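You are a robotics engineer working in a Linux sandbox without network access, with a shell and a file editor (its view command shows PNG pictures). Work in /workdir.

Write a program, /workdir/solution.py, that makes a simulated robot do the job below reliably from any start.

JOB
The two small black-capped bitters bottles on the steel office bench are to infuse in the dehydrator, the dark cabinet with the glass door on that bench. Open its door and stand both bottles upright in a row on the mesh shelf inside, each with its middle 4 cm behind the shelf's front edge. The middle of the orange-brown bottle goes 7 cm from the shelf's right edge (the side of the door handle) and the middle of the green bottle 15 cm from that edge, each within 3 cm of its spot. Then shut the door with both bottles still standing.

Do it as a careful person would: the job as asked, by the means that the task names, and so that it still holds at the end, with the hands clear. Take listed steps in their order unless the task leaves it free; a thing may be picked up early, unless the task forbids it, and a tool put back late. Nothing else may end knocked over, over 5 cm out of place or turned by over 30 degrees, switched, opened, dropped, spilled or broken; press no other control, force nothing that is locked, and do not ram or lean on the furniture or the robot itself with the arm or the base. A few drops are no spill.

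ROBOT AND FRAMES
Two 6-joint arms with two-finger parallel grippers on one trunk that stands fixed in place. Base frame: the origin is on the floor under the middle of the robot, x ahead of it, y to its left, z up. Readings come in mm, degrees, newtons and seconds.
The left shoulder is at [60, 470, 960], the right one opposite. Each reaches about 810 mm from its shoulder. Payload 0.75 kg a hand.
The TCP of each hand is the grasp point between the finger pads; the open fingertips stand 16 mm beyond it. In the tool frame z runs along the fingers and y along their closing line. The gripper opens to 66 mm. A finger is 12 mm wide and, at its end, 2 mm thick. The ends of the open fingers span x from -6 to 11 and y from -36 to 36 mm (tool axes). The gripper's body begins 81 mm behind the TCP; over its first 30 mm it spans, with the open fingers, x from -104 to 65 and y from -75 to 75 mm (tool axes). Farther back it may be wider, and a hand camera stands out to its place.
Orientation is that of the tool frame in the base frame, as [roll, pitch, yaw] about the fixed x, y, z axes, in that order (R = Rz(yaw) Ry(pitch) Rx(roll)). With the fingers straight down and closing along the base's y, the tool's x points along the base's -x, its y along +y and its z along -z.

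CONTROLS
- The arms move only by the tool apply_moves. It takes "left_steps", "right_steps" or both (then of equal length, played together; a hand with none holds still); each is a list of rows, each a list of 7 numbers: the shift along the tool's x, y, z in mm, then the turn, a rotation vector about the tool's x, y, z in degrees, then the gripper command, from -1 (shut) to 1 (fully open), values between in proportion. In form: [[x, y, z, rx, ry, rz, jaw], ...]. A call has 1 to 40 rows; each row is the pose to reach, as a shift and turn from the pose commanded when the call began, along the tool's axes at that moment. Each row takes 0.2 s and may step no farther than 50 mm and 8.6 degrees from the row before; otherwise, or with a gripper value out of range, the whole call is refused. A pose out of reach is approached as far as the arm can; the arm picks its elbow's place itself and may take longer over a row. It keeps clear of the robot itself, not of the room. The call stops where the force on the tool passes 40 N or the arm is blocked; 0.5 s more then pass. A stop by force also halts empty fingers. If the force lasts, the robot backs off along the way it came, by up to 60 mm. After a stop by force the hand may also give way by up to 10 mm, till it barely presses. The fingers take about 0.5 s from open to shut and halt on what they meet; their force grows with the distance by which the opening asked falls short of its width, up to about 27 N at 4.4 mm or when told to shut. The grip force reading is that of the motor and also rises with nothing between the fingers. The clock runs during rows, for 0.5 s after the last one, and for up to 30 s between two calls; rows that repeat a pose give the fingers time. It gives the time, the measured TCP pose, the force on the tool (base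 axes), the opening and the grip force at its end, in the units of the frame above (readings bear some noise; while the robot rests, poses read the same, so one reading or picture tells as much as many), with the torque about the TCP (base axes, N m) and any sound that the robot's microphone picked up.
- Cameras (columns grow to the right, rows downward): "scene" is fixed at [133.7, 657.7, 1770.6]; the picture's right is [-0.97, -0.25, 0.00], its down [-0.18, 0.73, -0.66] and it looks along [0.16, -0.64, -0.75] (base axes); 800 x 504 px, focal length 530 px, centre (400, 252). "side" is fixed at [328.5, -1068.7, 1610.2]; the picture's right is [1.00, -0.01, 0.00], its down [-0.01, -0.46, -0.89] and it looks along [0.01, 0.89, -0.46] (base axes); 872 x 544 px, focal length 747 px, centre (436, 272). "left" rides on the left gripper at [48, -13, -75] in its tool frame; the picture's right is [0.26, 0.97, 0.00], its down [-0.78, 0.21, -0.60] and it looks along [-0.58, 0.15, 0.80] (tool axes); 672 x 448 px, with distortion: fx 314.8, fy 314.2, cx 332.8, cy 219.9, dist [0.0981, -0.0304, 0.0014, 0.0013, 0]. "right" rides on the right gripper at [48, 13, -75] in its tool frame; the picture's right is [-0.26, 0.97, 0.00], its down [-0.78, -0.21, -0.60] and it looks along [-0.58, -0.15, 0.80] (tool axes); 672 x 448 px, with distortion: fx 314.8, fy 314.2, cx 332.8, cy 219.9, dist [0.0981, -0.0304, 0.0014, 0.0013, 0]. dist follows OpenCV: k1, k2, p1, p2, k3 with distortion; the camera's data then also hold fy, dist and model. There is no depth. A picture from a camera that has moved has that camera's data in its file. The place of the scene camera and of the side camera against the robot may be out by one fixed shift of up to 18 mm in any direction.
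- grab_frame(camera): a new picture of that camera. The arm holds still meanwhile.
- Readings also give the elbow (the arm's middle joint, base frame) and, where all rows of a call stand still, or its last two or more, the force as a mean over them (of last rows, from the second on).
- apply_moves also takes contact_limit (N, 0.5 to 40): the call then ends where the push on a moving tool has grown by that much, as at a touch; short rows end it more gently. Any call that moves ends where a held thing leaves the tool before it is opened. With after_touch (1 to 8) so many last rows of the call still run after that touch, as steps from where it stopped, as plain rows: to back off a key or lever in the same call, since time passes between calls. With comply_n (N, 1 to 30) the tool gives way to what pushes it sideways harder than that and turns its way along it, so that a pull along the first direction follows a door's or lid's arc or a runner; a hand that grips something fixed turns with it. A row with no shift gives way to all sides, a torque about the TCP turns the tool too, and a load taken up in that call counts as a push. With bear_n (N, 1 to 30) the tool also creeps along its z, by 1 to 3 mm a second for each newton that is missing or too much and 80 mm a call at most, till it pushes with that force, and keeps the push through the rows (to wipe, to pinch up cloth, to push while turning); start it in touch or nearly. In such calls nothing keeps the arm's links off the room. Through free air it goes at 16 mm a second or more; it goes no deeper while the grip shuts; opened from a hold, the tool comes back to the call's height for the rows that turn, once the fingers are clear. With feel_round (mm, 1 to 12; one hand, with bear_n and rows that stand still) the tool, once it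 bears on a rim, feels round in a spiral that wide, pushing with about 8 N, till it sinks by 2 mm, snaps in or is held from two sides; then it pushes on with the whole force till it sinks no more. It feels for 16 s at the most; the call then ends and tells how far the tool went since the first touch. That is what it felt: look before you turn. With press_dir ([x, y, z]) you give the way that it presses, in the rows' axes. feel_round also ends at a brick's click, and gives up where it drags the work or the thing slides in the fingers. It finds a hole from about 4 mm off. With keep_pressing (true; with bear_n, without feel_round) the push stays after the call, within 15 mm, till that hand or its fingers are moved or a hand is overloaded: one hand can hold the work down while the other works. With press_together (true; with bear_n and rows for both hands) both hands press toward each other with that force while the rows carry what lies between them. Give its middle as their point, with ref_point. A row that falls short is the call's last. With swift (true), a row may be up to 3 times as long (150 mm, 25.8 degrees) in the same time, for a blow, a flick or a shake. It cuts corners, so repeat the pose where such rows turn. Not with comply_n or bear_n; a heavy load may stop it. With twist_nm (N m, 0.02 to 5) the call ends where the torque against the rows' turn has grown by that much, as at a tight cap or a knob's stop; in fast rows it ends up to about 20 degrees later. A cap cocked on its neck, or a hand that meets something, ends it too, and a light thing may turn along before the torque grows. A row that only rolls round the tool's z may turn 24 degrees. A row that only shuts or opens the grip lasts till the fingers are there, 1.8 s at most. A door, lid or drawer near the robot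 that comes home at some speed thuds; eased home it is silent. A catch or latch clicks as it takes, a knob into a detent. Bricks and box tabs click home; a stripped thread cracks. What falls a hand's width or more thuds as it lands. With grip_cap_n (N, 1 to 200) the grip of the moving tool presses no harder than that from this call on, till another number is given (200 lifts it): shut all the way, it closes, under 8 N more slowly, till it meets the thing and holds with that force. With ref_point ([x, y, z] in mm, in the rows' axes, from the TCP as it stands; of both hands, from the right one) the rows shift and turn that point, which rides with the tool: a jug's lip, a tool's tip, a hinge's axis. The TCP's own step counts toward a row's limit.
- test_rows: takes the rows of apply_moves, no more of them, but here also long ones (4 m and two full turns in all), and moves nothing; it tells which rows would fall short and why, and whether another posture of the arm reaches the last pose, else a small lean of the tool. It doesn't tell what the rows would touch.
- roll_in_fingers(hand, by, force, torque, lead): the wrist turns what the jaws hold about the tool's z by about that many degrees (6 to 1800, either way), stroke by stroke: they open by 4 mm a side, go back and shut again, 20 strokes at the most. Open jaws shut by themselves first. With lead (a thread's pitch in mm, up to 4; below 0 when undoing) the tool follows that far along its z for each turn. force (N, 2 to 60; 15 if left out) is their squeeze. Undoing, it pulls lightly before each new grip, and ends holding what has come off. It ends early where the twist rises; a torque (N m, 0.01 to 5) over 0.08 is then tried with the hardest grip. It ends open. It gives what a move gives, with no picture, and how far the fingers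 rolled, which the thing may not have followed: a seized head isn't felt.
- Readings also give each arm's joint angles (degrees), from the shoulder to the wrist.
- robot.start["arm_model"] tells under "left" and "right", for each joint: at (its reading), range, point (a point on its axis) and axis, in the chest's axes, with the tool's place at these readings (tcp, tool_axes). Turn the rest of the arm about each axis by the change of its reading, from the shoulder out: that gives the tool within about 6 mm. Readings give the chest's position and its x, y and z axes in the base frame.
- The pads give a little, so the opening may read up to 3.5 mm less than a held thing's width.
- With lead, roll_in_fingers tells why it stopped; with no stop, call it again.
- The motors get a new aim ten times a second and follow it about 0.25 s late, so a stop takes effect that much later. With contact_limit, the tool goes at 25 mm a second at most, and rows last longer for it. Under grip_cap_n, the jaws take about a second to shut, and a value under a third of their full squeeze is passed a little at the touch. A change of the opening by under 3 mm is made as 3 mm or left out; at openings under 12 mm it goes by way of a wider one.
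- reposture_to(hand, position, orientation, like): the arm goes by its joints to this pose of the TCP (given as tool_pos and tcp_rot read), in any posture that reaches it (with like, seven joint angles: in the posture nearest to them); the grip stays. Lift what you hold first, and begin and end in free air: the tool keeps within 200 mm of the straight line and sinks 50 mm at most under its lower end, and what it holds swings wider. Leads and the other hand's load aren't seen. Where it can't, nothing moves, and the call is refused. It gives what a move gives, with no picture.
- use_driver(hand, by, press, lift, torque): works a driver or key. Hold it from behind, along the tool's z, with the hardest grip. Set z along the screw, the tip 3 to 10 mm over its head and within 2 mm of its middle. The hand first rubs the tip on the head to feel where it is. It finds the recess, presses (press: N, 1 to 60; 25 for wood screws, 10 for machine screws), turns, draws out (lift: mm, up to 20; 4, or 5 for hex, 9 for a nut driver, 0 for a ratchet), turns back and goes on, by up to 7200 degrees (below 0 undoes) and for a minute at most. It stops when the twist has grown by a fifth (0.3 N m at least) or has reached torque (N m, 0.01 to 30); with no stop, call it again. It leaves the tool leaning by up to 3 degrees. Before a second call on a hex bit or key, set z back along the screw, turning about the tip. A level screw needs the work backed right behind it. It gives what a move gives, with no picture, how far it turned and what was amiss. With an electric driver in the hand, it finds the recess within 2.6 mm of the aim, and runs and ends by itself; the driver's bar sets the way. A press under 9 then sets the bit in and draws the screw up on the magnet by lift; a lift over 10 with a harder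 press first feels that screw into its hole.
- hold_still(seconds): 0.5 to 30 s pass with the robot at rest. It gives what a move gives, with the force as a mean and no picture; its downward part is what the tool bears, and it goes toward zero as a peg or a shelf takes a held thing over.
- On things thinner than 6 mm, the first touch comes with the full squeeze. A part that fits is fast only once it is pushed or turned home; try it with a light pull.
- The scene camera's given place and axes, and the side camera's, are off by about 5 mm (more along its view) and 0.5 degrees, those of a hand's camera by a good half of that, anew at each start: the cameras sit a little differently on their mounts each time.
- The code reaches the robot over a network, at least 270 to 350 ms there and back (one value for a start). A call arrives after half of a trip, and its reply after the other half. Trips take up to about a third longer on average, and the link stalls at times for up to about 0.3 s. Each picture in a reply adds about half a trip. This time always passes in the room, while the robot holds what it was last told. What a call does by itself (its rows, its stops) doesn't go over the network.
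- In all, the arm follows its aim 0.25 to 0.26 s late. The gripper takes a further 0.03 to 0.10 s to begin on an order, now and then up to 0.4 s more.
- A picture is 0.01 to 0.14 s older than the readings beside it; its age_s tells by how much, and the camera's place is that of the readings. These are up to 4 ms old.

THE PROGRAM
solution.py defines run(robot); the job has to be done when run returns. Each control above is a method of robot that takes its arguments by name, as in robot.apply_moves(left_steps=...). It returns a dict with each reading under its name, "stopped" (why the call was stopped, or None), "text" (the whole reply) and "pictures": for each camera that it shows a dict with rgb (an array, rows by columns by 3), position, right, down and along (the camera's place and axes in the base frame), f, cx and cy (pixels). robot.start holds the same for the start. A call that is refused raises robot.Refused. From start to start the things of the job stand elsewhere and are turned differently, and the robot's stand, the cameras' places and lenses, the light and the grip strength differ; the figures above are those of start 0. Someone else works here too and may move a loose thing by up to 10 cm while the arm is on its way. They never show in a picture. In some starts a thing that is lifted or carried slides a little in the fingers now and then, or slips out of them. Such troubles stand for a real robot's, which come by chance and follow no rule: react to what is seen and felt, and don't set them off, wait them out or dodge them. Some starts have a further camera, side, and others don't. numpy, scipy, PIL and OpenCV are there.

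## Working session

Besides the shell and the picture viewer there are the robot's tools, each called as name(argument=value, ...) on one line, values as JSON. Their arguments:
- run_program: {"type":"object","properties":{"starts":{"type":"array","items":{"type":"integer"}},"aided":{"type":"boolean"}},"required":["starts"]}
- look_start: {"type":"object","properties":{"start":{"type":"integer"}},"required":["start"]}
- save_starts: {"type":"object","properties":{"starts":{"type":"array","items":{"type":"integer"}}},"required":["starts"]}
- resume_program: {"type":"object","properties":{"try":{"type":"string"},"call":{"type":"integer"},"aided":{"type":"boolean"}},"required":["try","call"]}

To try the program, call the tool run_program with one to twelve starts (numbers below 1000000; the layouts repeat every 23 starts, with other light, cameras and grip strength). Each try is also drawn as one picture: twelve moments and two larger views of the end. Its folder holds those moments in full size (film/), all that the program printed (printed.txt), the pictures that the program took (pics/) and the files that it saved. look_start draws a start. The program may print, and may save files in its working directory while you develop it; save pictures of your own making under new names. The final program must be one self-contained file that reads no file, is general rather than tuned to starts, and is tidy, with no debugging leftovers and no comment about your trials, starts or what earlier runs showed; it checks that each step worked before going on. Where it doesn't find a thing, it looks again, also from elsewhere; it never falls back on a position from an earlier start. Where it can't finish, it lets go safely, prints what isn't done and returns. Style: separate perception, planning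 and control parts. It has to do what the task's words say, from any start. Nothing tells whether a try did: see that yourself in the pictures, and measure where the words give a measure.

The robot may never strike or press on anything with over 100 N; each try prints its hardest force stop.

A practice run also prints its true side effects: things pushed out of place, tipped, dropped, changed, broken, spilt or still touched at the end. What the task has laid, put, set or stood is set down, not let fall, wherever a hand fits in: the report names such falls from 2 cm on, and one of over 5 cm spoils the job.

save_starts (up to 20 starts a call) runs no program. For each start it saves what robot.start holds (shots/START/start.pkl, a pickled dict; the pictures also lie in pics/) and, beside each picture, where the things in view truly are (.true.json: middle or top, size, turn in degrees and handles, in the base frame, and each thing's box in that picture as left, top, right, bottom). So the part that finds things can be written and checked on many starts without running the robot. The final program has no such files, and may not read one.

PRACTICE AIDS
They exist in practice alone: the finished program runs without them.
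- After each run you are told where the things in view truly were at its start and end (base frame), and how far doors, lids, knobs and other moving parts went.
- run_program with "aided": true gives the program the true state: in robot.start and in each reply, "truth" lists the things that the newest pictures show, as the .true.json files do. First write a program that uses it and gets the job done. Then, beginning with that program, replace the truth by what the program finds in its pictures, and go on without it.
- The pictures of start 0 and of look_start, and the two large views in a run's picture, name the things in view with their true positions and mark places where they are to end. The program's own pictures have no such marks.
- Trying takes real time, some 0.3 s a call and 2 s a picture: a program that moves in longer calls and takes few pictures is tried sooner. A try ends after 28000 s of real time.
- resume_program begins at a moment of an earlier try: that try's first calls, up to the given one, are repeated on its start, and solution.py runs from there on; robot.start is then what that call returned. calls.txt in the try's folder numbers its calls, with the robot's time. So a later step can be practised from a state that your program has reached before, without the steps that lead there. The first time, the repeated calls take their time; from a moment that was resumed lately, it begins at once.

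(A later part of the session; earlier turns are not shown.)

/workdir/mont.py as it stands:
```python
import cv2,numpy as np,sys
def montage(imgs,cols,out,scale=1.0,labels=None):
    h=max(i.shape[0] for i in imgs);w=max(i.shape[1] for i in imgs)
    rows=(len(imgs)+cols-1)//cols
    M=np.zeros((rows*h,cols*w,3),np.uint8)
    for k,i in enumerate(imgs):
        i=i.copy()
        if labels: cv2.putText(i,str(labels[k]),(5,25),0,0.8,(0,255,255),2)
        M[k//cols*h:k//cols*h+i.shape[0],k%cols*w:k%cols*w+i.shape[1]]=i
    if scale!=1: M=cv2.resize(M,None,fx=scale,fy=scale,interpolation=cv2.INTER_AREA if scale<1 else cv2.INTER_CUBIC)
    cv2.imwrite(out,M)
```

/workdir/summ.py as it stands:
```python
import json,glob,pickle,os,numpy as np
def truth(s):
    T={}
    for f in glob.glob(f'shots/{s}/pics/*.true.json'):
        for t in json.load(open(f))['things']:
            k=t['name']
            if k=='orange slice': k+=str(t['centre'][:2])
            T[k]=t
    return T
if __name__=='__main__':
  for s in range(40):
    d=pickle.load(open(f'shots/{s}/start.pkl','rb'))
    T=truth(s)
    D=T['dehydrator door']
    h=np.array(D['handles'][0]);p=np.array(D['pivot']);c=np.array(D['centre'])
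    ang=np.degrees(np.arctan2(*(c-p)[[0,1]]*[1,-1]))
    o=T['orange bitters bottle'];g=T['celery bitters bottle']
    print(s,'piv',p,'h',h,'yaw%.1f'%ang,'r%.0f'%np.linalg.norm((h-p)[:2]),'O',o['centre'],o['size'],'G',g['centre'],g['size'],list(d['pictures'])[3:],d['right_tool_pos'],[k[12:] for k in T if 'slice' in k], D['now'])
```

View /workdir/v/m_scene.png

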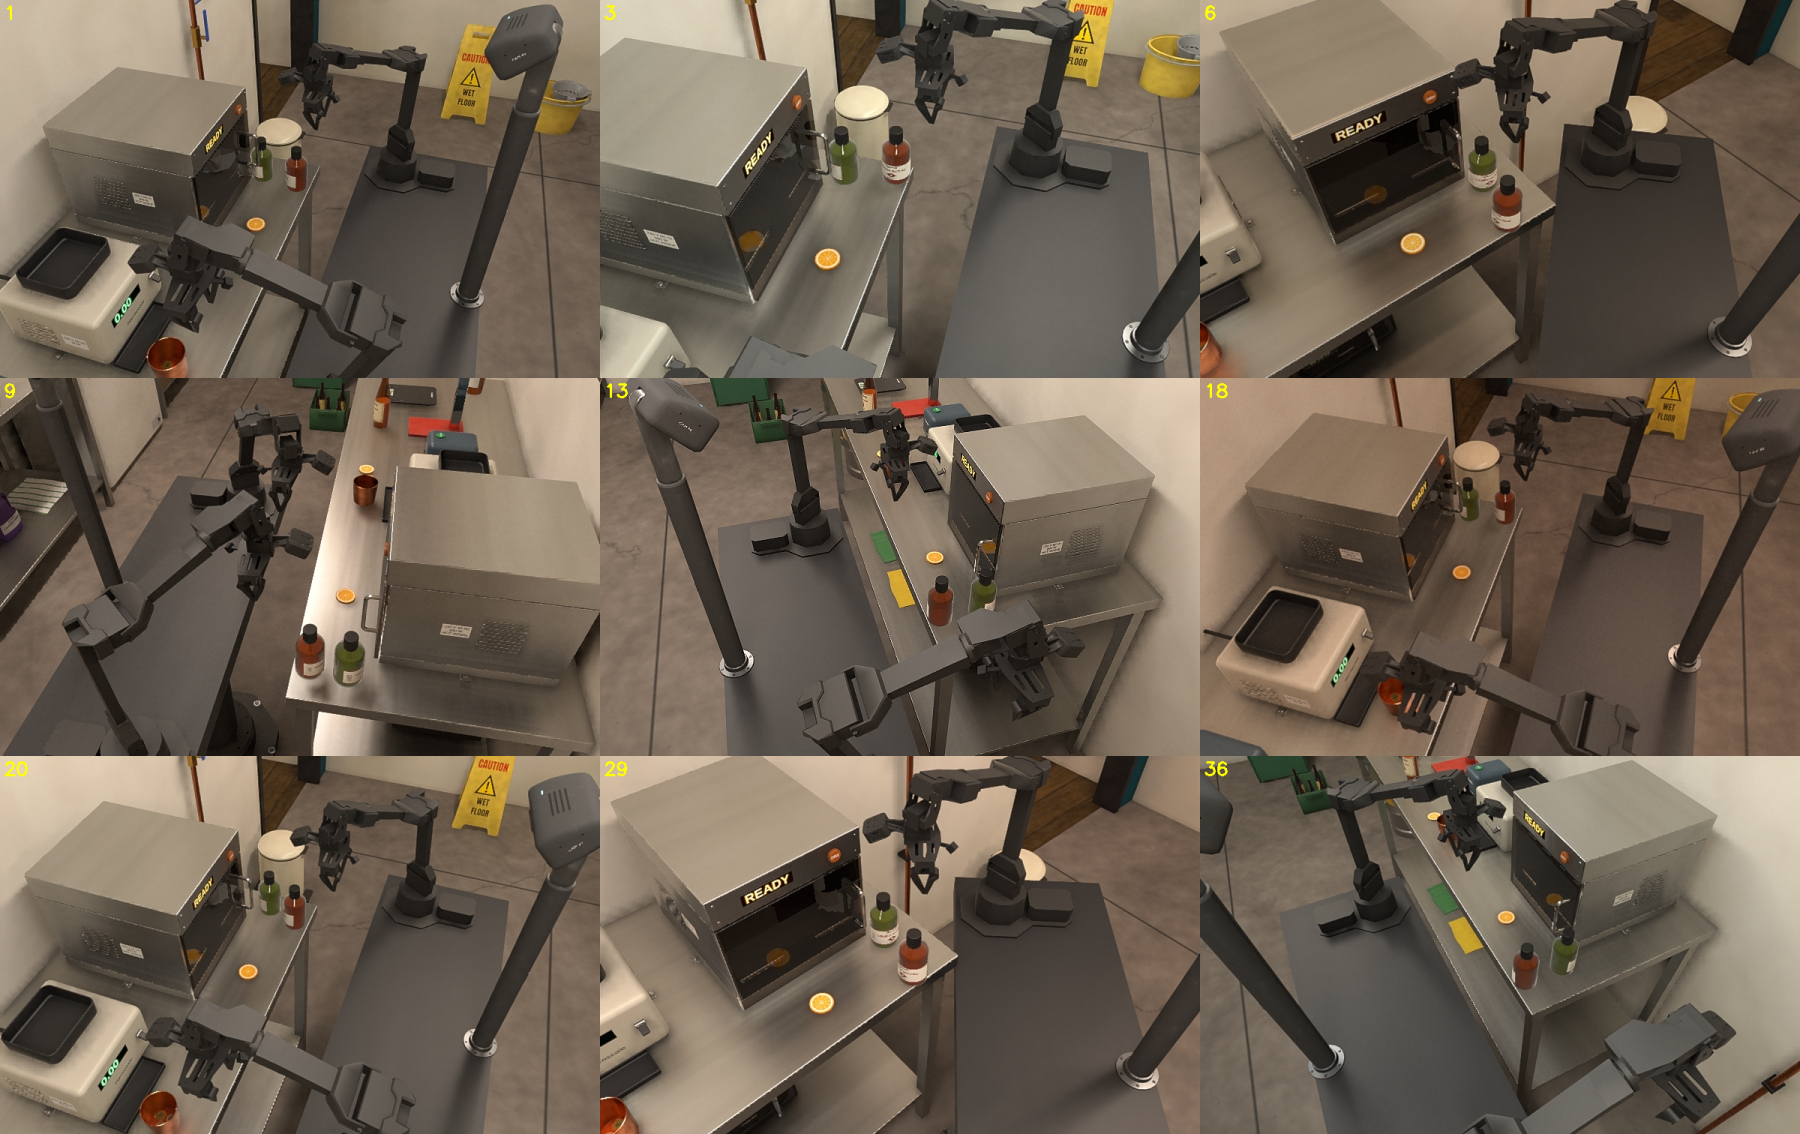

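View /workdir/v/m_side.png

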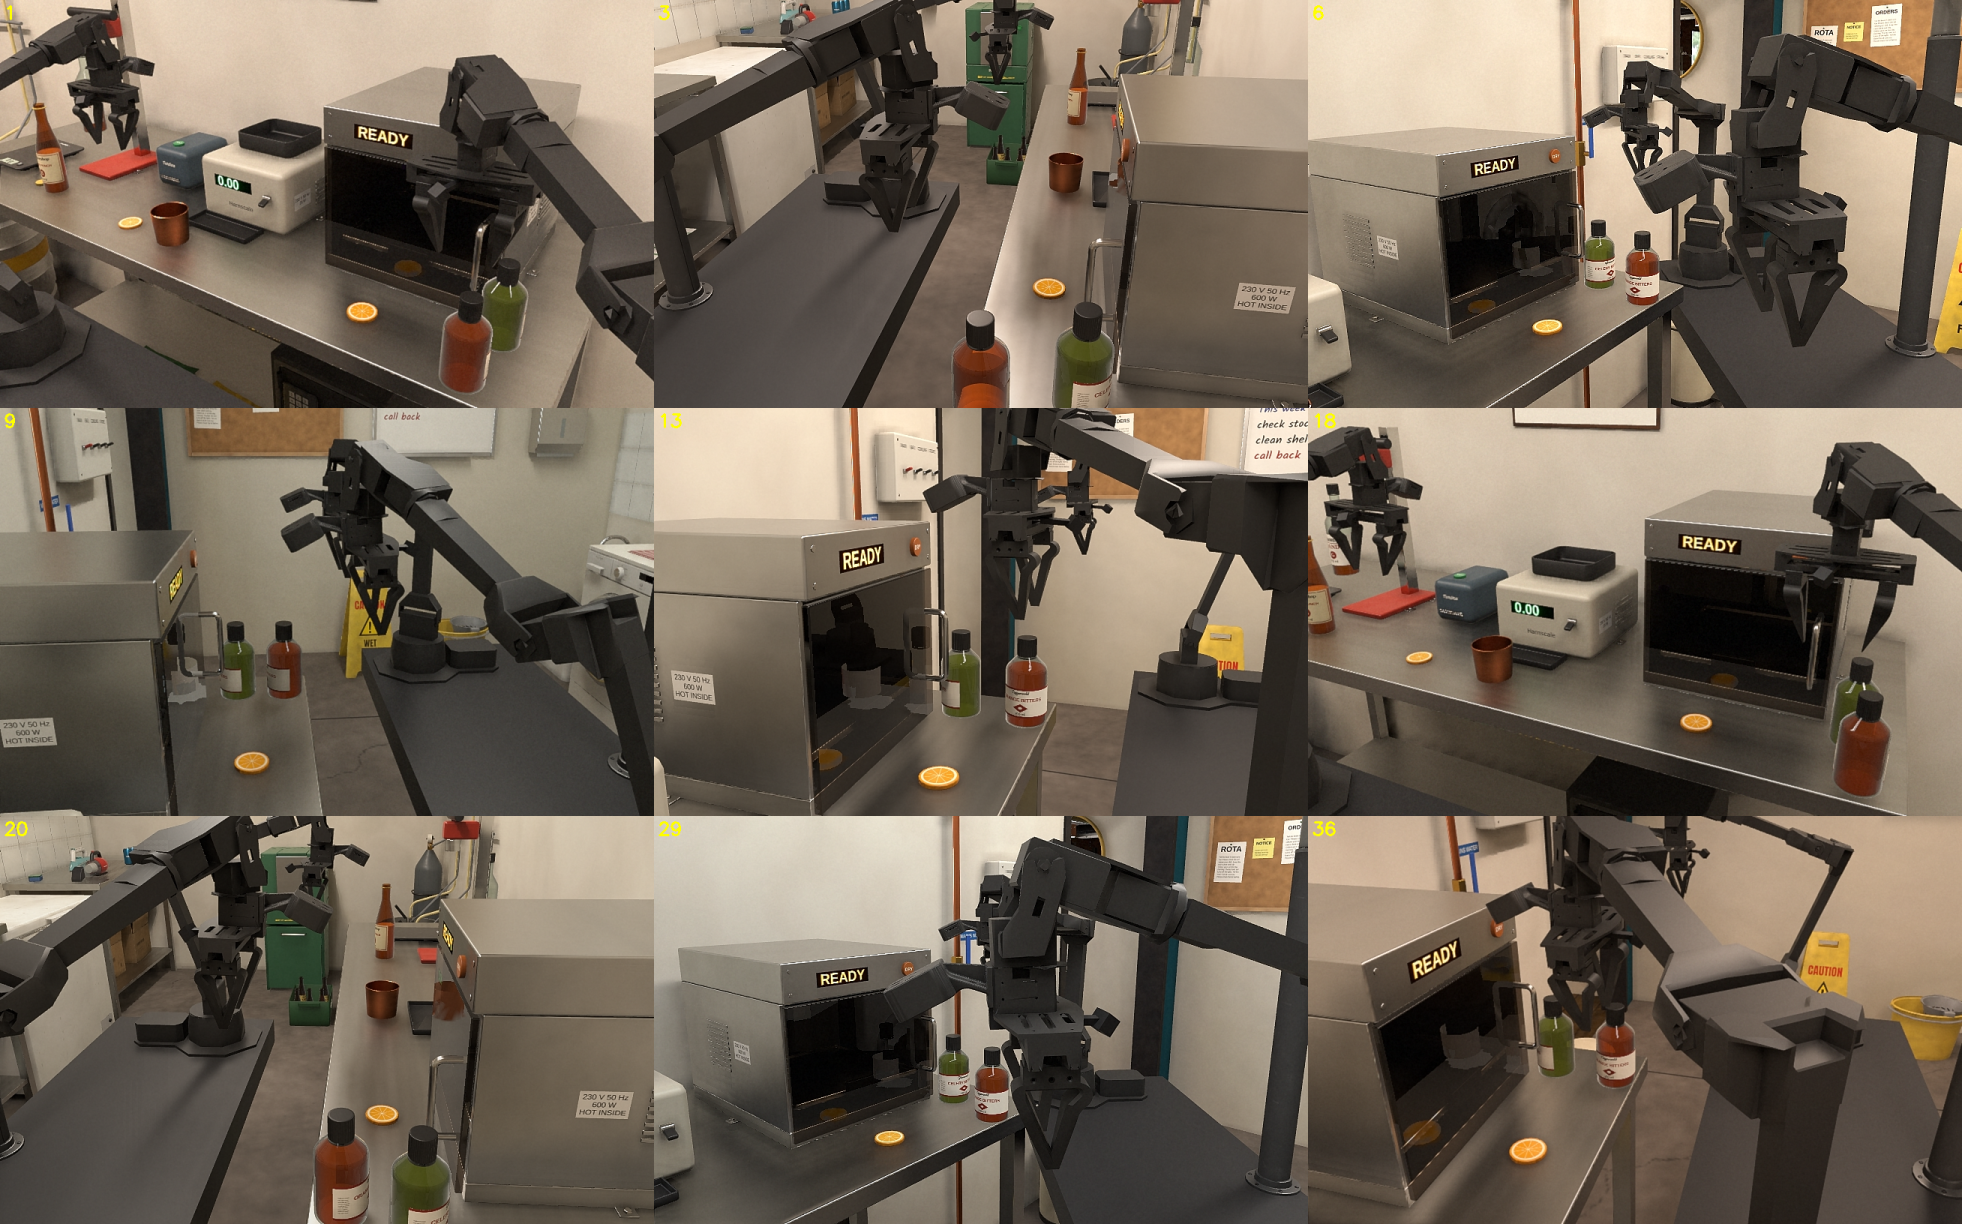

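View /workdir/v/m_right.png

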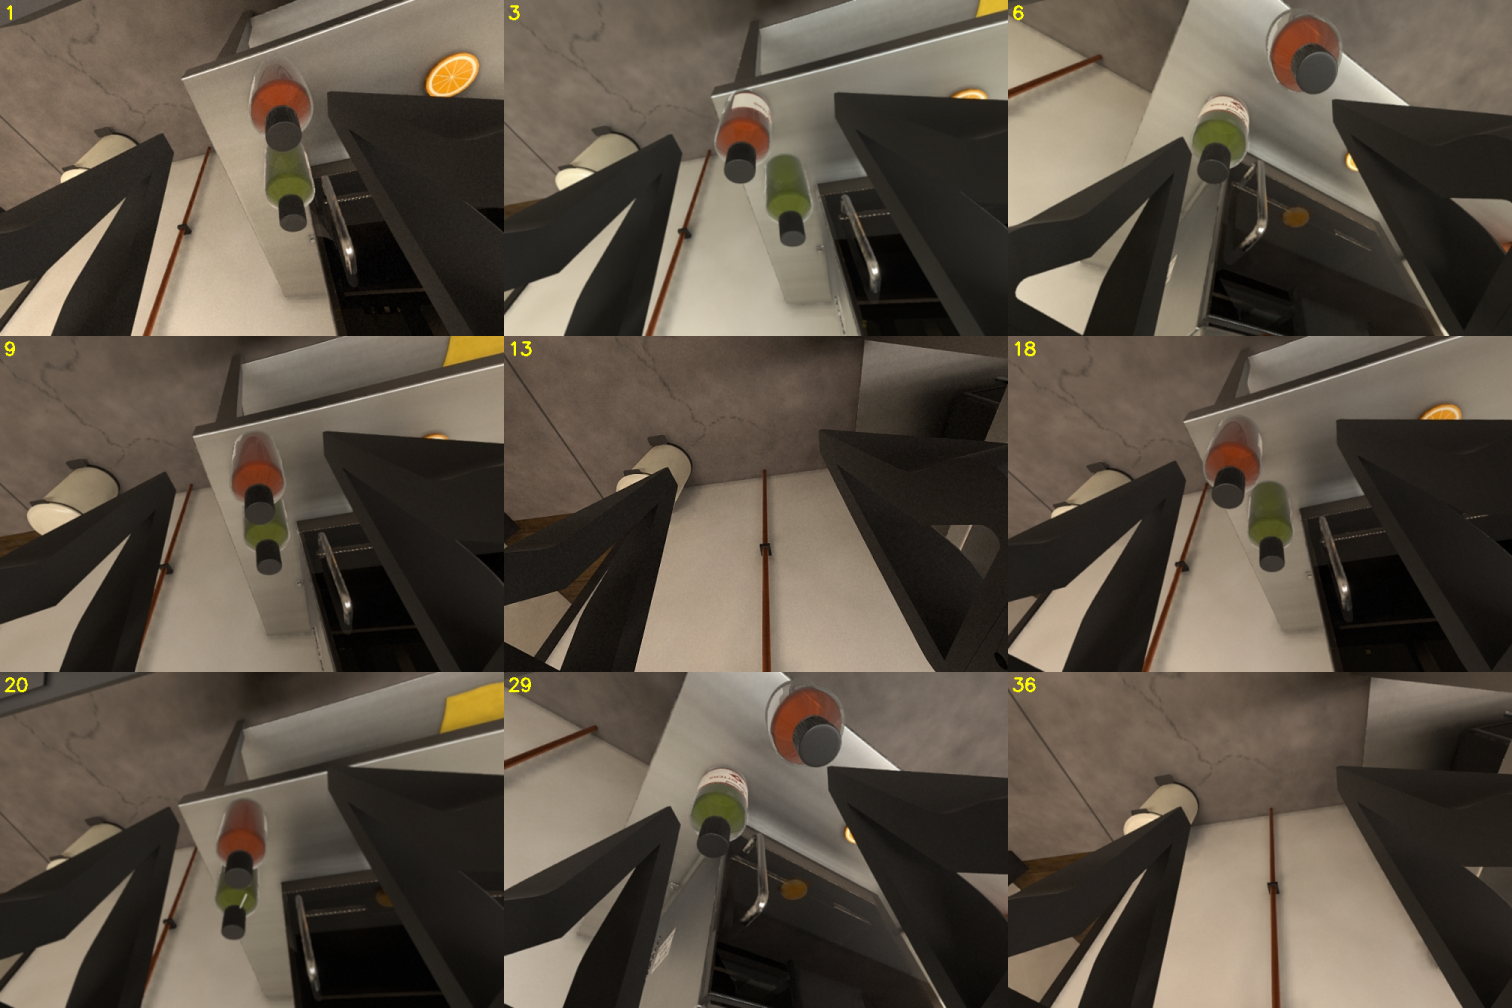

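```bash
cd /workdir; python -c "
from mont import *
def c(s,cam,x0,y0,x1,y1,k):
    i=cv2.imread(f'shots/{s}/pics/000_{cam}.png')[y0:y1,x0:x1]
    i=(255*(i/255.)**0.7).astype(np.uint8)
    return cv2.resize(i,None,fx=k,fy=k,interpolation=cv2.INTER_CUBIC)
montage([c(18,'side',430,30,872,530,1.8),c(13,'side',130,30,572,530,1.8)],2,'v/a.png')
"
```

```text
(no output)
```

View /workdir/v/a.png

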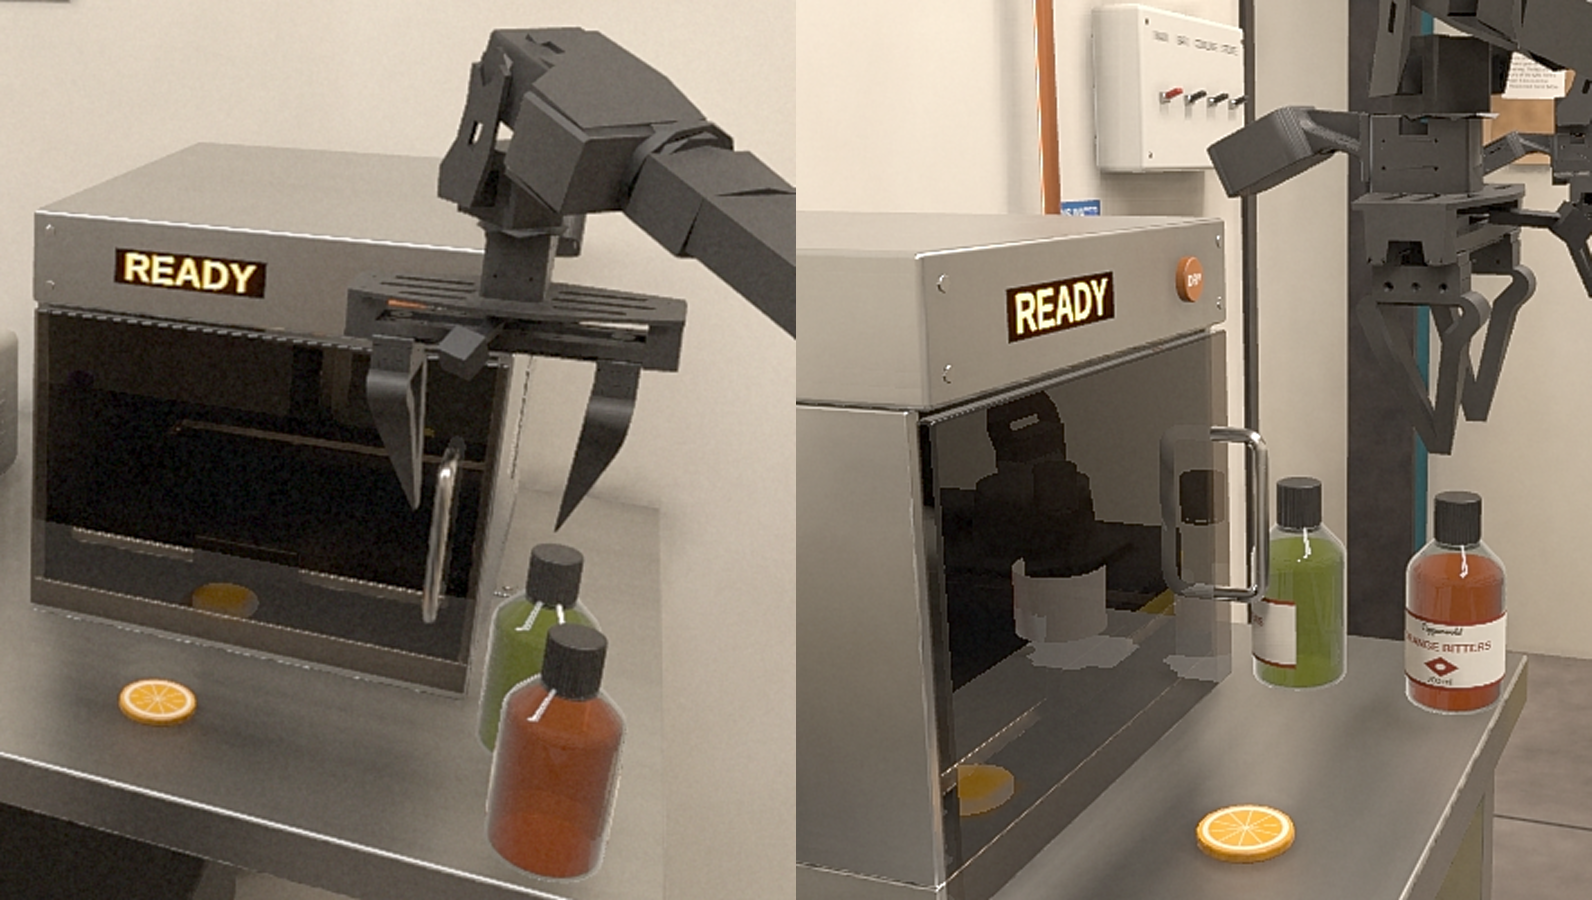

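```bash
cd /workdir; cat > lib0.py <<'E'
import numpy as np, cv2, pickle, json, glob
from scipy.spatial.transform import Rotation as Rot
def pose(R,p):
    T=np.eye(4);T[:3,:3]=R;T[:3,3]=p;return T
def inv(T):
    return pose(T[:3,:3].T,-T[:3,:3].T@T[:3,3])
def rz(a): return Rot.from_euler('z',a,degrees=True).as_matrix()
def xf(T,P): return np.asarray(P,float)@T[:3,:3].T+T[:3,3]
def campose(p):
    R=np.array([p['right'],p['down'],p['along']],float).T
    u,_,vt=np.linalg.svd(R)
    return pose(u@vt,p['position'])
def proj(p,P,T=None):
    T=campose(p) if T is None else T
    c=xf(inv(T),P); x=c[...,0]/c[...,2];y=c[...,1]/c[...,2]
    if 'dist' in p:
        k1,k2,p1,p2,k3=p['dist'];r=x*x+y*y;g=1+k1*r+k2*r*r+k3*r**3
        x,y=x*g+2*p1*x*y+p2*(r+2*x*x),y*g+p1*(r+2*y*y)+2*p2*x*y
    return np.stack([p['f']*x+p['cx'],p.get('fy',p['f'])*y+p['cy']],-1)
def start(s): return pickle.load(open(f'/workdir/shots/{s}/start.pkl','rb'))
def truth(s):
    T={}
    for f in glob.glob(f'/workdir/shots/{s}/pics/*.true.json'):
        for t in json.load(open(f))['things']: T[t['name']]=t
    return T
def cabframe(D):
    p=np.array(D['pivot']);c=np.array(D['centre'])
    v=c-p; a=np.degrees(np.arctan2(v[1],v[0])-np.arctan2(-169,4))+D['now']
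    return pose(rz(round(a/5)*5),p)
E
python -c "
from lib0 import *
from summ import truth as tr
for s in range(0,40,1):
    d=start(s);T=truth(s);C=cabframe(T['dehydrator door'])
    out=[]
    for c in ['scene','side']:
        p=d['pictures'][c]; out.append((np.round(xf(inv(C),p['position'])).astype(int).tolist(),p['f'],p['rgb'].shape[:2]))
    print(s,out,np.round(d['left_tool_pos']),d['pictures']['right']['f'],d['pictures']['right']['rgb'].shape[:2],np.round(xf(inv(C),T['orange bitters bottle']['centre'])[:2]),np.round(xf(inv(C),T['celery bitters bottle']['centre'])[:2]))
"
```

```text
0 [([-401, 542, 871], 530.2, (504, 800)), ([-206, -1185, 710], 747.3, (544, 872))] [ 300.  470. 1158.] 314.8 (448, 672) [-145. -376.] [ -37. -380.]
1 [([-546, 861, 1025], 692.4, (504, 800)), ([-792, -534, 575], 747.3, (544, 872))] [ 300.  470. 1158.] 314.8 (448, 672) [-145. -340.] [ -27. -355.]
2 [([-383, 659, 740], 640.7, (504, 800)), ([-875, -432, 530], 747.3, (544, 872))] [ 300.  471. 1158.] 314.8 (448, 672) [-145. -375.] [ -49. -386.]
3 [([-406, 466, 870], 692.4, (504, 800)), ([-64, -906, 514], 747.3, (544, 872))] [ 300.  470. 1158.] 314.8 (448, 672) [-154. -419.] [ -36. -384.]
4 [([-87, 509, 923], 692.4, (504, 800)), ([-789, -581, 497], 747.3, (544, 872))] [ 300.  470. 1158.] 314.8 (448, 672) [-160. -419.] [ -53. -407.]
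5 [([-352, 569, 781], 692.4, (504, 800)), ([-819, -532, 537], 747.3, (544, 872))] [ 300.  470. 1158.] 314.8 (448, 672) [-140. -403.] [ -25. -425.]
6 [([-727, 108, 948], 692.4, (504, 800)), ([-751, 560, 444], 747.3, (544, 872))] [ 300.  470. 1158.] 314.8 (448, 672) [-161. -339.] [ -32. -364.]
7 [([-91, 1295, 1172], 692.4, (504, 800)), ([-920, -428, 373], 747.3, (544, 872))] [ 300.  470. 1158.] 314.8 (448, 672) [-145. -382.] [ -42. -414.]
8 [([-249, 529, 914], 692.4, (504, 800)), ([-110, -1212, 650], 747.3, (544, 872))] [ 300.  470. 1158.] 314.8 (448, 672) [-150. -368.] [ -63. -400.]
9 [([-35, -1081, 1007], 692.4, (504, 800)), ([-134, 624, 481], 747.3, (544, 872))] [ 277.   87. 1155.] 314.8 (448, 672) [-145. -380.] [ -55. -385.]
10 [([-826, -356, 694], 692.4, (504, 800)), ([-211, -866, 523], 747.3, (544, 872))] [ 300.  470. 1158.] 314.8 (448, 672) [-145. -379.] [ -29. -369.]
11 [([-97, 564, 908], 692.4, (504, 800)), ([-886, -421, 520], 747.3, (544, 872))] [ 300.  470. 1158.] 314.8 (448, 672) [-158. -378.] [ -69. -367.]
12 [([-366, 484, 910], 692.4, (504, 800)), ([-743, -666, 409], 747.3, (544, 872))] [ 300.  470. 1158.] 314.8 (448, 672) [-145. -392.] [ -16. -407.]
13 [([-500, -1228, 1046], 692.4, (504, 800)), ([-333, 495, 363], 747.3, (544, 872))] [ 284.  213. 1156.] 314.8 (448, 672) [-153. -365.] [ -37. -371.]
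14 [([-268, 674, 744], 692.4, (504, 800)), ([-86, -894, 519], 747.3, (544, 872))] [ 300.  470. 1158.] 314.8 (448, 672) [-161. -340.] [ -55. -364.]
15 [([-531, -694, 691], 692.4, (504, 800)), ([-1122, -744, 499], 747.3, (544, 872))] [ 300.  470. 1158.] 314.8 (448, 672) [-139. -344.] [ -52. -375.]
16 [([-489, -765, 644], 692.4, (504, 800)), ([-45, -1264, 530], 747.3, (544, 872))] [ 300.  470. 1158.] 314.8 (448, 672) [-156. -386.] [ -62. -410.]
17 [([-31, 299, 915], 692.4, (504, 800)), ([-251, 634, 398], 747.3, (544, 872))] [ 274.   97. 1156.] 314.8 (448, 672) [-145. -384.] [ -55. -389.]
18 [([-483, 781, 1140], 692.4, (504, 800)), ([-907, -386, 501], 747.3, (544, 872))] [ 300.  470. 1158.] 314.8 (448, 672) [-145. -397.] [ -31. -380.]
19 [([-816, -383, 693], 692.4, (504, 800)), ([-222, -890, 486], 747.3, (544, 872))] [ 300.  470. 1158.] 314.8 (448, 672) [-145. -345.] [ -48. -376.]
20 [([-517, 691, 1126], 692.4, (504, 800)), ([-120, -915, 484], 747.3, (544, 872))] [ 300.  469. 1158.] 314.8 (448, 672) [-145. -365.] [ -53. -398.]
21 [([-716, -379, 816], 692.4, (504, 800)), ([-1098, -768, 512], 747.3, (544, 872))] [ 300.  470. 1158.] 314.8 (448, 672) [-139. -391.] [ -55. -377.]
22 [([-215, 514, 926], 692.4, (504, 800)), ([-729, -684, 385], 747.3, (544, 872))] [ 300.  470. 1158.] 314.8 (448, 672) [-145. -396.] [ -55. -401.]
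23 [([-735, -952, 822], 692.4, (504, 800)), ([-1884, -1059, 929], 747.3, (544, 872))] [ 300.  470. 1157.] 314.8 (448, 672) [-145. -376.] [ -37. -380.]
24 [([-724, -437, 773], 692.4, (504, 800)), ([-254, -1204, 634], 747.3, (544, 872))] [ 300.  470. 1158.] 314.8 (448, 672) [-145. -340.] [ -27. -355.]
25 [([-364, 671, 1233], 692.4, (504, 800)), ([-883, -503, 360], 747.3, (544, 872))] [ 300.  471. 1158.] 314.8 (448, 672) [-145. -375.] [ -49. -386.]
26 [([-449, -705, 759], 665.9, (504, 800)), ([-319, -1264, 486], 747.3, (544, 872))] [ 300.  470. 1177.] 314.8 (448, 672) [-154. -419.] [ -36. -384.]
27 [([-250, -992, 1027], 692.4, (504, 800)), ([-830, -529, 490], 747.3, (544, 872))] [ 300.  470. 1158.] 314.8 (448, 672) [-160. -419.] [ -53. -407.]
28 [([-277, 625, 734], 692.4, (504, 800)), ([-241, -921, 460], 747.3, (544, 872))] [ 300.  470. 1158.] 314.8 (448, 672) [-140. -403.] [ -25. -425.]
29 [([-706, 170, 938], 692.4, (504, 800)), ([-852, 471, 433], 747.3, (544, 872))] [ 300.  470. 1158.] 314.8 (448, 672) [-161. -339.] [ -32. -364.]
30 [([-154, 566, 876], 692.4, (504, 800)), ([-754, -596, 550], 747.3, (544, 872))] [ 300.  470. 1158.] 314.8 (448, 672) [-145. -382.] [ -42. -414.]
31 [([-402, 601, 796], 585.3, (504, 800)), ([-841, -446, 588], 747.3, (544, 872))] [ 300.  470. 1158.] 314.8 (448, 672) [-150. -368.] [ -63. -400.]
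32 [([-50, -1021, 1073], 692.4, (504, 800)), ([-294, 596, 515], 747.3, (544, 872))] [ 278.   85. 1155.] 314.8 (448, 672) [-145. -380.] [ -55. -385.]
33 [([-286, 730, 739], 692.4, (504, 800)), ([-824, -478, 573], 747.3, (544, 872))] [ 300.  470. 1158.] 314.8 (448, 672) [-145. -379.] [ -29. -369.]
34 [([-728, -334, 830], 692.4, (504, 800)), ([-116, -1178, 728], 747.3, (544, 872))] [ 300.  470. 1158.] 314.8 (448, 672) [-158. -378.] [ -69. -367.]
35 [([-349, 502, 902], 692.4, (504, 800)), ([-831, -467, 583], 747.3, (544, 872))] [ 300.  470. 1158.] 314.8 (448, 672) [-145. -392.] [ -16. -407.]
36 [([-484, -865, 881], 526.3, (504, 800)), ([-396, 444, 501], 724.6, (544, 872))] [ 286.  210. 1156.] 314.8 (448, 672) [-153. -365.] [ -37. -371.]
37 [([-438, 498, 872], 570.0, (504, 800)), ([-292, -882, 511], 747.3, (544, 872))] [ 300.  470. 1158.] 314.8 (448, 672) [-161. -340.] [ -55. -364.]
38 [([-154, 568, 906], 692.4, (504, 800)), ([-175, 1946, 1080], 747.3, (544, 872))] [ 300.  470. 1158.] 314.8 (448, 672) [-139. -344.] [ -52. -375.]
39 [([-154, 485, 916], 692.4, (504, 800)), ([-60, -941, 366], 747.3, (544, 872))] [ 300.  470. 1158.] 314.8 (448, 672) [-156. -386.] [ -62. -410.]
```

```bash
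cd /workdir; cat > rect.py <<'E'
from lib0 import *
from mont import *
def rectify(p,C,o,u,v,nu,nv,T=None,step=0.5,gamma=0.6):
    a,b=np.meshgrid(np.arange(nu/step)*step,np.arange(nv/step)*step)
    P=np.array(o)+a[...,None]*np.array(u)+b[...,None]*np.array(v)
    uv=proj(p,xf(C,P),T).astype(np.float32)
    im=cv2.remap(np.ascontiguousarray(p['rgb'][...,::-1]),uv[...,0],uv[...,1],cv2.INTER_CUBIC)
    im=(255*(im/255.)**gamma).astype(np.uint8)
    iu=np.argmax(np.abs(u));iv=np.argmax(np.abs(v))
    for k in range(-1000,1000,10):
        x=int((k-o[iu])/u[iu]/step); y=int((k-o[iv])/v[iv]/step)
        L=14 if k%50==0 else 6
        cv2.line(im,(x,0),(x,L),(0,0,255),1);cv2.line(im,(0,y),(L,y),(0,0,255),1)
        if k%50==0:
            cv2.putText(im,str(k),(x-10,28),0,0.45,(0,0,255),1);cv2.putText(im,str(k),(16,y+4),0,0.45,(0,0,255),1)
    return im
E
python -c "
from rect import *
L=[]
for s,c in [(18,'side'),(10,'scene'),(6,'scene'),(29,'side')]:
    d=start(s);C=cabframe(truth(s)['dehydrator door'])
    L.append(rectify(d['pictures'][c],C,[0,40,370],[0,-1,0],[0,0,-1],420,400,step=0.6))
montage(L,2,'v/a.png')
"
```

```text
(no output)
```

View /workdir/v/a.png

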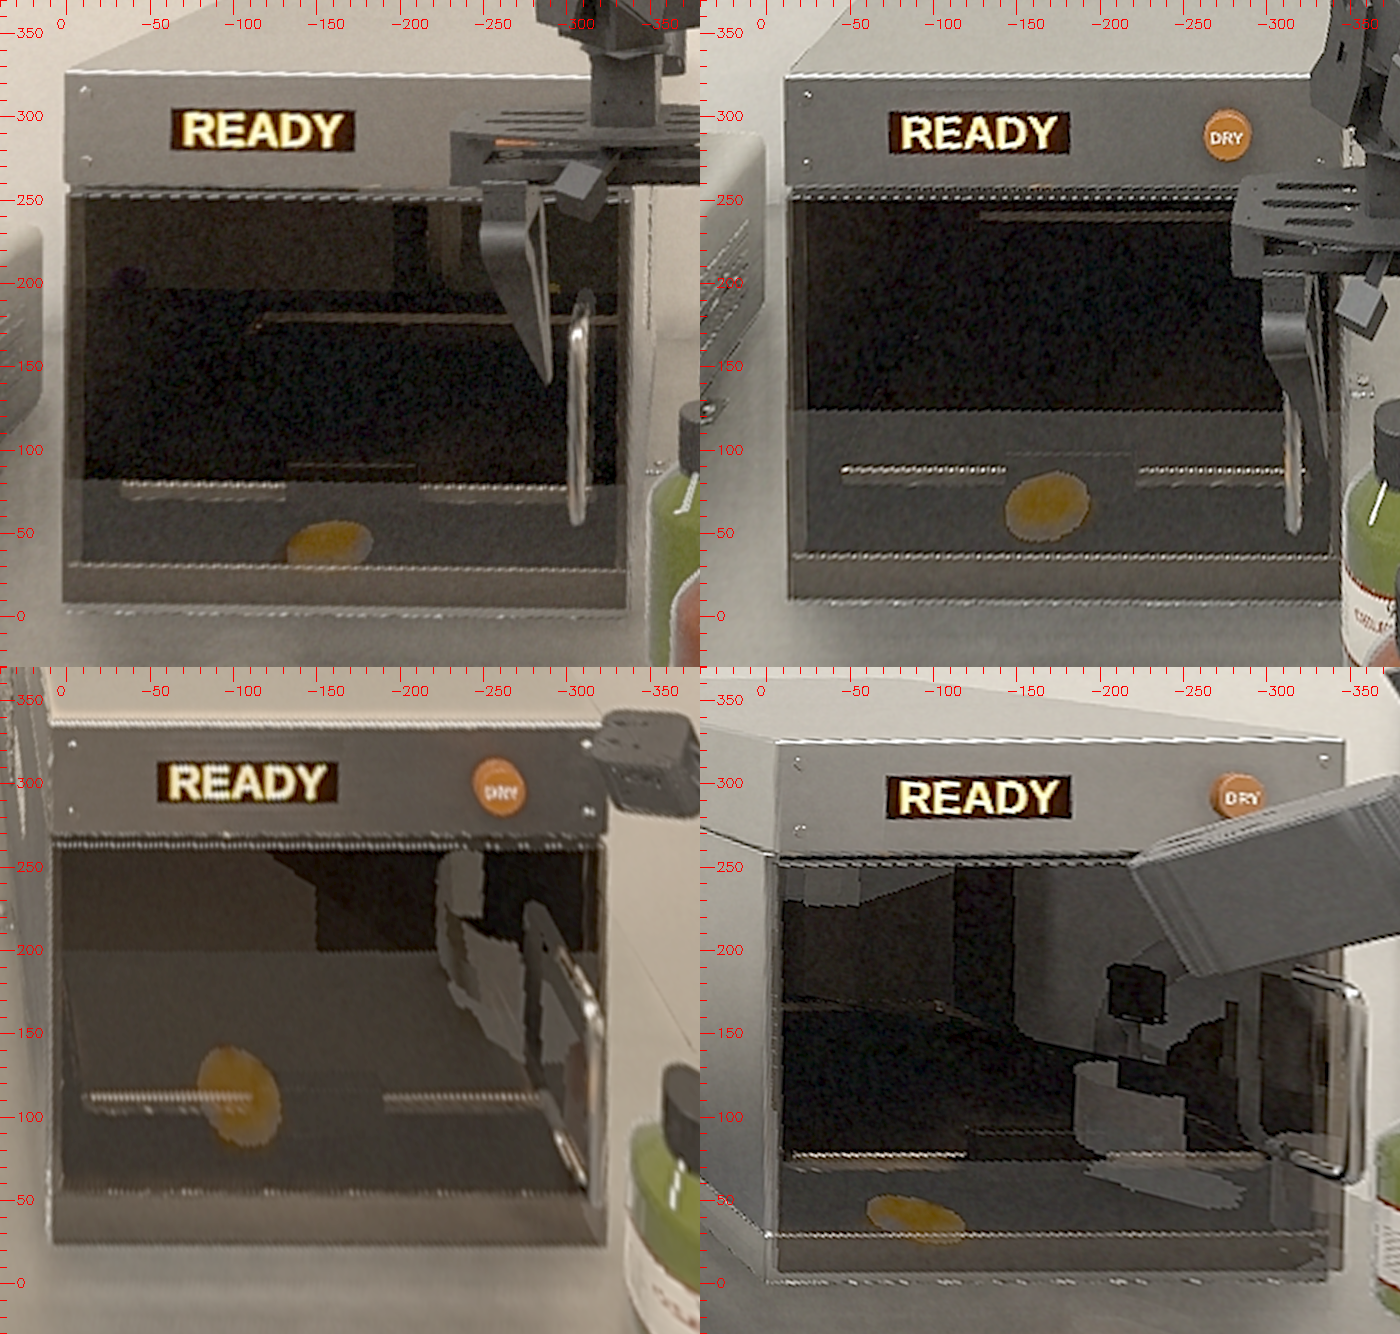

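```bash
cd /workdir; cat > exlib.py <<'E'
import numpy as np, pickle
from scipy.spatial.transform import Rotation as Rot
np.set_printoptions(precision=1,suppress=True,linewidth=200)
def pose(R,p):
    T=np.eye(4);T[:3,:3]=R;T[:3,3]=p;return T
def inv(T): return pose(T[:3,:3].T,-T[:3,:3].T@T[:3,3])
def rot(ax,a): return Rot.from_euler(ax,a,degrees=True).as_matrix()
def xf(T,P): return np.asarray(P,float)@T[:3,:3].T+T[:3,3]
def trot(yaw,pitch,up=False):
    R=rot('z',yaw)@rot('y',90+pitch)
    return R@rot('z',180) if up else R
def rv(R): return Rot.from_matrix(R).as_rotvec(degrees=True)
def cabframe(D):
    p=np.array(D['pivot']);c=np.array(D['centre'])
    v=c-p; a=np.degrees(np.arctan2(v[1],v[0])-np.arctan2(-169,4))+D['now']
    return pose(rot('z',round(a/5)*5),p)
def things(r):
    t=r.get('truth')
    if isinstance(t,dict): t=t.get('things',t)
    return {x['name']:x for x in (t or [])}
LOG=[]
class Arm:
    def __init__(s,robot,side):
        s.robot=robot;s.side=side;s.r=robot.start;s.cmd=s.meas();s.jaw=1
    def meas(s):
        return pose(Rot.from_euler('xyz',s.r[s.side+'_tcp_rot'],degrees=True).as_matrix(),s.r[s.side+'_tool_pos'])
    def report(s,tag):
        M=s.meas();r=s.r
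        print(tag,'t',r['clock'],'stop',r['stopped'],'pos',M[:3,3],'err',M[:3,3]-s.cmd[:3,3],rv(M[:3,:3]@s.cmd[:3,:3].T),'F',r[s.side+'_force'],'w',r[s.side+'_grip_width'],r[s.side+'_gripper_force'],'q',np.array(r[s.side+'_joint angles']),list(r.get('pictures',{})),[l for l in r['text'].split('\n') if 'sound' in l or 'hear' in l])
        LOG.append((tag,s.cmd.copy(),r))
    def path(s,Ts,jaw=None,step=30,rstep=6,tag='',**kw):
        if jaw is not None: s.jaw=jaw
        P=[];A=s.cmd
        for B in Ts:
            w=rv(A[:3,:3].T@B[:3,:3]);n=int(max(1,np.ceil(np.linalg.norm(B[:3,3]-A[:3,3])/step),np.ceil(np.linalg.norm(w)/rstep)))
            for k in range(1,n+1):
                P.append(pose(A[:3,:3]@Rot.from_rotvec(w*k/n,degrees=True).as_matrix(),A[:3,3]+(B[:3,3]-A[:3,3])*k/n))
            A=B
        for i in range(0,len(P),40):
            rows=[]
            for T in P[i:i+40]:
                D=inv(s.cmd)@T;rows.append([*map(float,D[:3,3]),*map(float,rv(D[:3,:3])),float(s.jaw)])
            s.r=s.robot.apply_moves(**{s.side+'_steps':rows},**kw)
            s.cmd=T
            s.report(tag)
            if s.r['stopped']:
                print(s.r['text']);s.cmd=s.meas();return False
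        return True
    def grip(s,jaw,n=3,**kw):
        s.jaw=jaw
        s.r=s.robot.apply_moves(**{s.side+'_steps':[[0,0,0,0,0,0,jaw]]*n},**kw);s.report('grip')
    def repost(s,T,like=None):
        kw={} if like is None else dict(like=like)
        s.r=s.robot.reposture_to(hand=s.side,position=T[:3,3].tolist(),orientation=Rot.from_matrix(T[:3,:3]).as_euler('xyz',degrees=True).tolist(),**kw)
        s.cmd=T;s.report('repost')
    def grab(s,cam=None,tag=''):
        r=s.robot.grab_frame(camera=cam or s.side);LOG.append(('grab '+tag,s.cmd.copy(),r));return r
def dump(): pickle.dump(LOG,open('log.pkl','wb'))
E
cat exlib.py > solution.py; cat >> solution.py <<'E'
def run(robot):
  try:
    T=things(robot.start);C=cabframe(T['dehydrator door'])
    a=Arm(robot,'right')
    def P(x,y,z,yaw,pitch,up=False): return C@pose(trot(yaw,pitch,up),[x,y,z])
    a.path([P(-230,-306,260,10,40)],tag='look');print(a.r['text']);print(a.r.keys())
    r=a.grab();print(r['text']);print(r.keys())
    a.path([P(-110,-312,210,5,30)],jaw=0.2,tag='pre');a.grab()
    a.path([P(-34,-306,165,5,30)],step=15,tag='at');a.grab();a.grab('side')
    a.grip(-1,grip_cap_n=15);a.grab()
    for t0 in range(0,90,15):
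        Ts=[]
        for th in np.linspace(t0,t0+15,6)[1:]:
            h=rot('z',-th)@[-34,-306,165]
            Ts.append(P(*h,5,30))
        ok=a.path(Ts,tag='open%d'%(t0+15))
        r=a.grab('side');print(things(r).get('dehydrator door'))
        if not ok: break
    a.grab();a.grab('scene')
    a.grip(-0.2);
    a.path([a.cmd@pose(np.eye(3),[0,0,-60])],step=15,tag='back')
    r=a.grab('scene');print(things(r).get('dehydrator door'))
    a.path([P(-350,-200,260,15,30)],jaw=1,tag='look2');a.grab()
    a.path([P(-200,-200,200,15,50)],tag='look3');a.grab()
    a.path([P(-200,-200,260,15,15)],tag='look3');a.grab()
    a.path([a.cmd@pose(rot('z',k),[0,0,0]) for k in (-90,-179)],tag='roll');a.grab()
    a.path([P(-100,-200,220,5,10,True)],tag='look4');a.grab()
    r=a.grab('scene');a.grab('side');print(things(r).get('dehydrator door'))
  finally: dump()
E
```

```text
(no output)
```

run_program(starts=[0], aided=true)

```text
start 0: the program ran to its end; ended at 49 s after 36 calls; force stops 0; side effects: none; picture: runs/003_start0/film.png
truly, at the start (base frame, mm): dehydrator door middle [539.0, -53.0, 1034.0], turned to 0.0 degrees (shut 0.0, open 105.0); orange bitters bottle middle [390.0, -260.0, 972.0], turned 90.0 degrees; celery bitters bottle middle [498.0, -264.0, 972.0], turned 11.0 degrees; dehydrator dry key middle [531.0, -150.0, 1195.0], slid to -0.0 (shut 0.0, open 4.0); tip cup middle [457.0, 430.0, 935.0], turned 170.0 degrees; two-unit coin middle [457.0, 446.0, 905.0], turned -137.0 degrees; fifty-cent coin middle [471.0, 422.0, 905.0], turned 63.0 degrees; orange slice middle [450.0, 600.0, 903.0], turned 90.0 degrees; orange slice middle [447.0, -20.0, 903.0], turned -114.0 degrees; coin counter switch middle [574.0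, 300.0, 985.0], turned to -0.0 degrees (shut 0.0, open 44.0)
truly, at the end (base frame, mm): dehydrator door middle [374.0, 67.0, 1034.0], turned to 74.4 degrees (shut 0.0, open 105.0); orange bitters bottle middle [390.0, -260.0, 972.0], turned 90.0 degrees; drying mesh top [677.0, -50.0, 963.0], turned -90.0 degrees; celery bitters bottle middle [498.0, -264.0, 972.0], turned 11.0 degrees; dehydrator dry key middle [531.0, -150.0, 1195.0], slid to -0.0 (shut 0.0, open 4.0); orange slice middle [447.0, -20.0, 903.0], turned -114.0 degrees; tip cup middle [457.0, 430.0, 935.0], turned 170.0 degrees; two-unit coin middle [457.0, 446.0, 905.0], turned -137.0 degrees; fifty-cent coin middle [471.0, 422.0, 905.0], turned 63.0 degrees; dehydrator tray middle [702.0, -50.0, 963.0], slid to 0.0 (shut 0.0, open 220.0); orange slice middle [450.0, 600.0, 903.0], turned 90.0 degrees; coin counter switch middle [574.0, 300.0, 985.0], turned to -0.0 degrees (shut 0.0, open 44.0); dehydrator fan middle [869.0, -50.0, 1070.0], turned to 0.0 degrees (shut 0.0, open 360.0)
truly, parts that move: dehydrator door turns from 0 (shut) to 105 (open) degrees: 0 at the start, 0 to 74.4 on the way, 74.4 at the end; dehydrator dry key slides from 0 (shut) to 4 (open) mm: -0 at the start, -0 to -0 on the way, -0 at the end; coin counter switch turns from 0 (shut) to 44 (open) degrees: -0 at the start, -0 to -0 on the way, -0 at the end; dehydrator tray slides from 0 (shut) to 220 (open) mm: 0 at the start, 0 to 0 on the way, 0 at the end; dehydrator fan turns from 0 (shut) to 360 (open) degrees: 0 at the start, 0 to 0 on the way, 0 at the end
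pper_force: 0.0
left_joint angles: [0.3, -19.2, 0.0, 90.8, -0.1, 109.1, 0.1]
left_elbow: [18.0, 470.0, 1263.0]
right_tool_pos: [221.9, 60.2, 1067.0]
right_tcp_rot: [179.2, 60.0, -174.9]
right_force: [-0.9, 8.1, 2.2]
right_ft_torque: [-0.11, -0.12, -0.12]
right_grip_width: 0.0
right_gripper_force: 19.7
right_joint angles: [91.1, 32.7, 0.0, 59.8, -60.1, 84.5, 90.2]
right_elbow: [55.9, -258.1, 1180.0]
right joints allow a turn about the tool's z of: [80.0, -260.0]
chest position: [0.0, -0.1, 960.0]
chest axes: [[1.0, 0.0, 0.0], [0.0, 1.0, 0.0], [0.0, 0.0, 1.0]]
stopped in row 5 (right hand): the held thing left the tool; the commanded pose is now the measured one
{'name': 'dehydrator door', 'centre': [374.0, 67.0, 1034.0], 'handles': [[231.0, 67.0, 1035.0]], 'moves': 'turns', 'axis': [0.0, 0.0, -1.0], 'pivot': [535.0, 116.0, 900.0], 'now': 74.4, 'shut_open': [0.0, 105.0]}
grip t 28.2 stop None pos [ 221.8   60.1 1066.6] err [-0.1 -0.1 -0.4] [-0.   0.1  0. ] F [0.0, 3.6, 0.7] w 25.9 0.0 q [ 91.1  32.7   0.   59.9 -60.   84.4  90.2] [] []
back t 29.9 stop None pos [ 170.7   54.6 1090.7] err [ 0.5 -0.1 -6.3] [-0.5 -0.1 -0.1] F [3.2, -12.7, -8.5] w 25.9 0.1 q [ 96.9  32.4   0.   55.7 -59.9  91.9  88.8] [] []
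{'name': 'dehydrator door', 'centre': [374.0, 67.0, 1034.0], 'handles': [[231.0, 67.0, 1035.0]], 'moves': 'turns', 'axis': [0.0, 0.0, -1.0], 'pivot': [535.0, 116.0, 900.0], 'now': 74.4, 'shut_open': [0.0, 105.0]}
look2 t 32.5 stop None pos [ 183.9  -81.9 1156.7] err [-1.1  2.1 -3.3] [-0.4 -0.2 -0.7] F [-2.4, 17.0, 6.7] w 65.9 0.0 q [ 97.3  -2.1   0.   93.2 -60.   83.5  87. ] [] []
look3 t 35.1 stop None pos [ 334.4  -87.7 1103.8] err [-0.6 -3.7  3.8] [ 0.4 -0.2 -0.1] F [-8.5, -14.3, -7.0] w 65.9 0.0 q [ 66.7   3.7   0.   86.2 -33.5  66.3  59. ] [] []
look3 t 37.8 stop None pos [ 338.2  -81.5 1153.8] err [ 3.2  2.5 -6.2] [-0.6  0.8 -0. ] F [5.1, 17.0, 4.5] w 65.9 0.1 q [ 74.7  -0.6   0.  100.6 -77.4  58.5  91.7] [] []
roll t 45.1 stop None pos [ 337.   -82.4 1154.2] err [ 2.   1.6 -5.8] [ 0.2  0.7 -0.2] F [4.2, 12.5, 1.1] w 65.9 0.0 q [ 74.9  -0.9   0.  101.1 -77.9  58.6 -86.1] [] []
look4 t 47.4 stop None pos [ 431.8  -89.3 1123.6] err [-3.2 -5.3  3.6] [0.8 0.4 0.2] F [-8.1, -15.3, -3.1] w 65.9 0.2 q [ 64.1  10.9   0.   95.4 -88.   57.3 -76.5] [] []
{'name': 'dehydrator door', 'centre': [374.0, 67.0, 1034.0], 'handles': [[231.0, 67.0, 1035.0]], 'moves': 'turns', 'axis': [0.0, 0.0, -1.0], 'pivot': [535.0, 116.0, 900.0], 'now': 74.4, 'shut_open': [0.0, 105.0]}
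```

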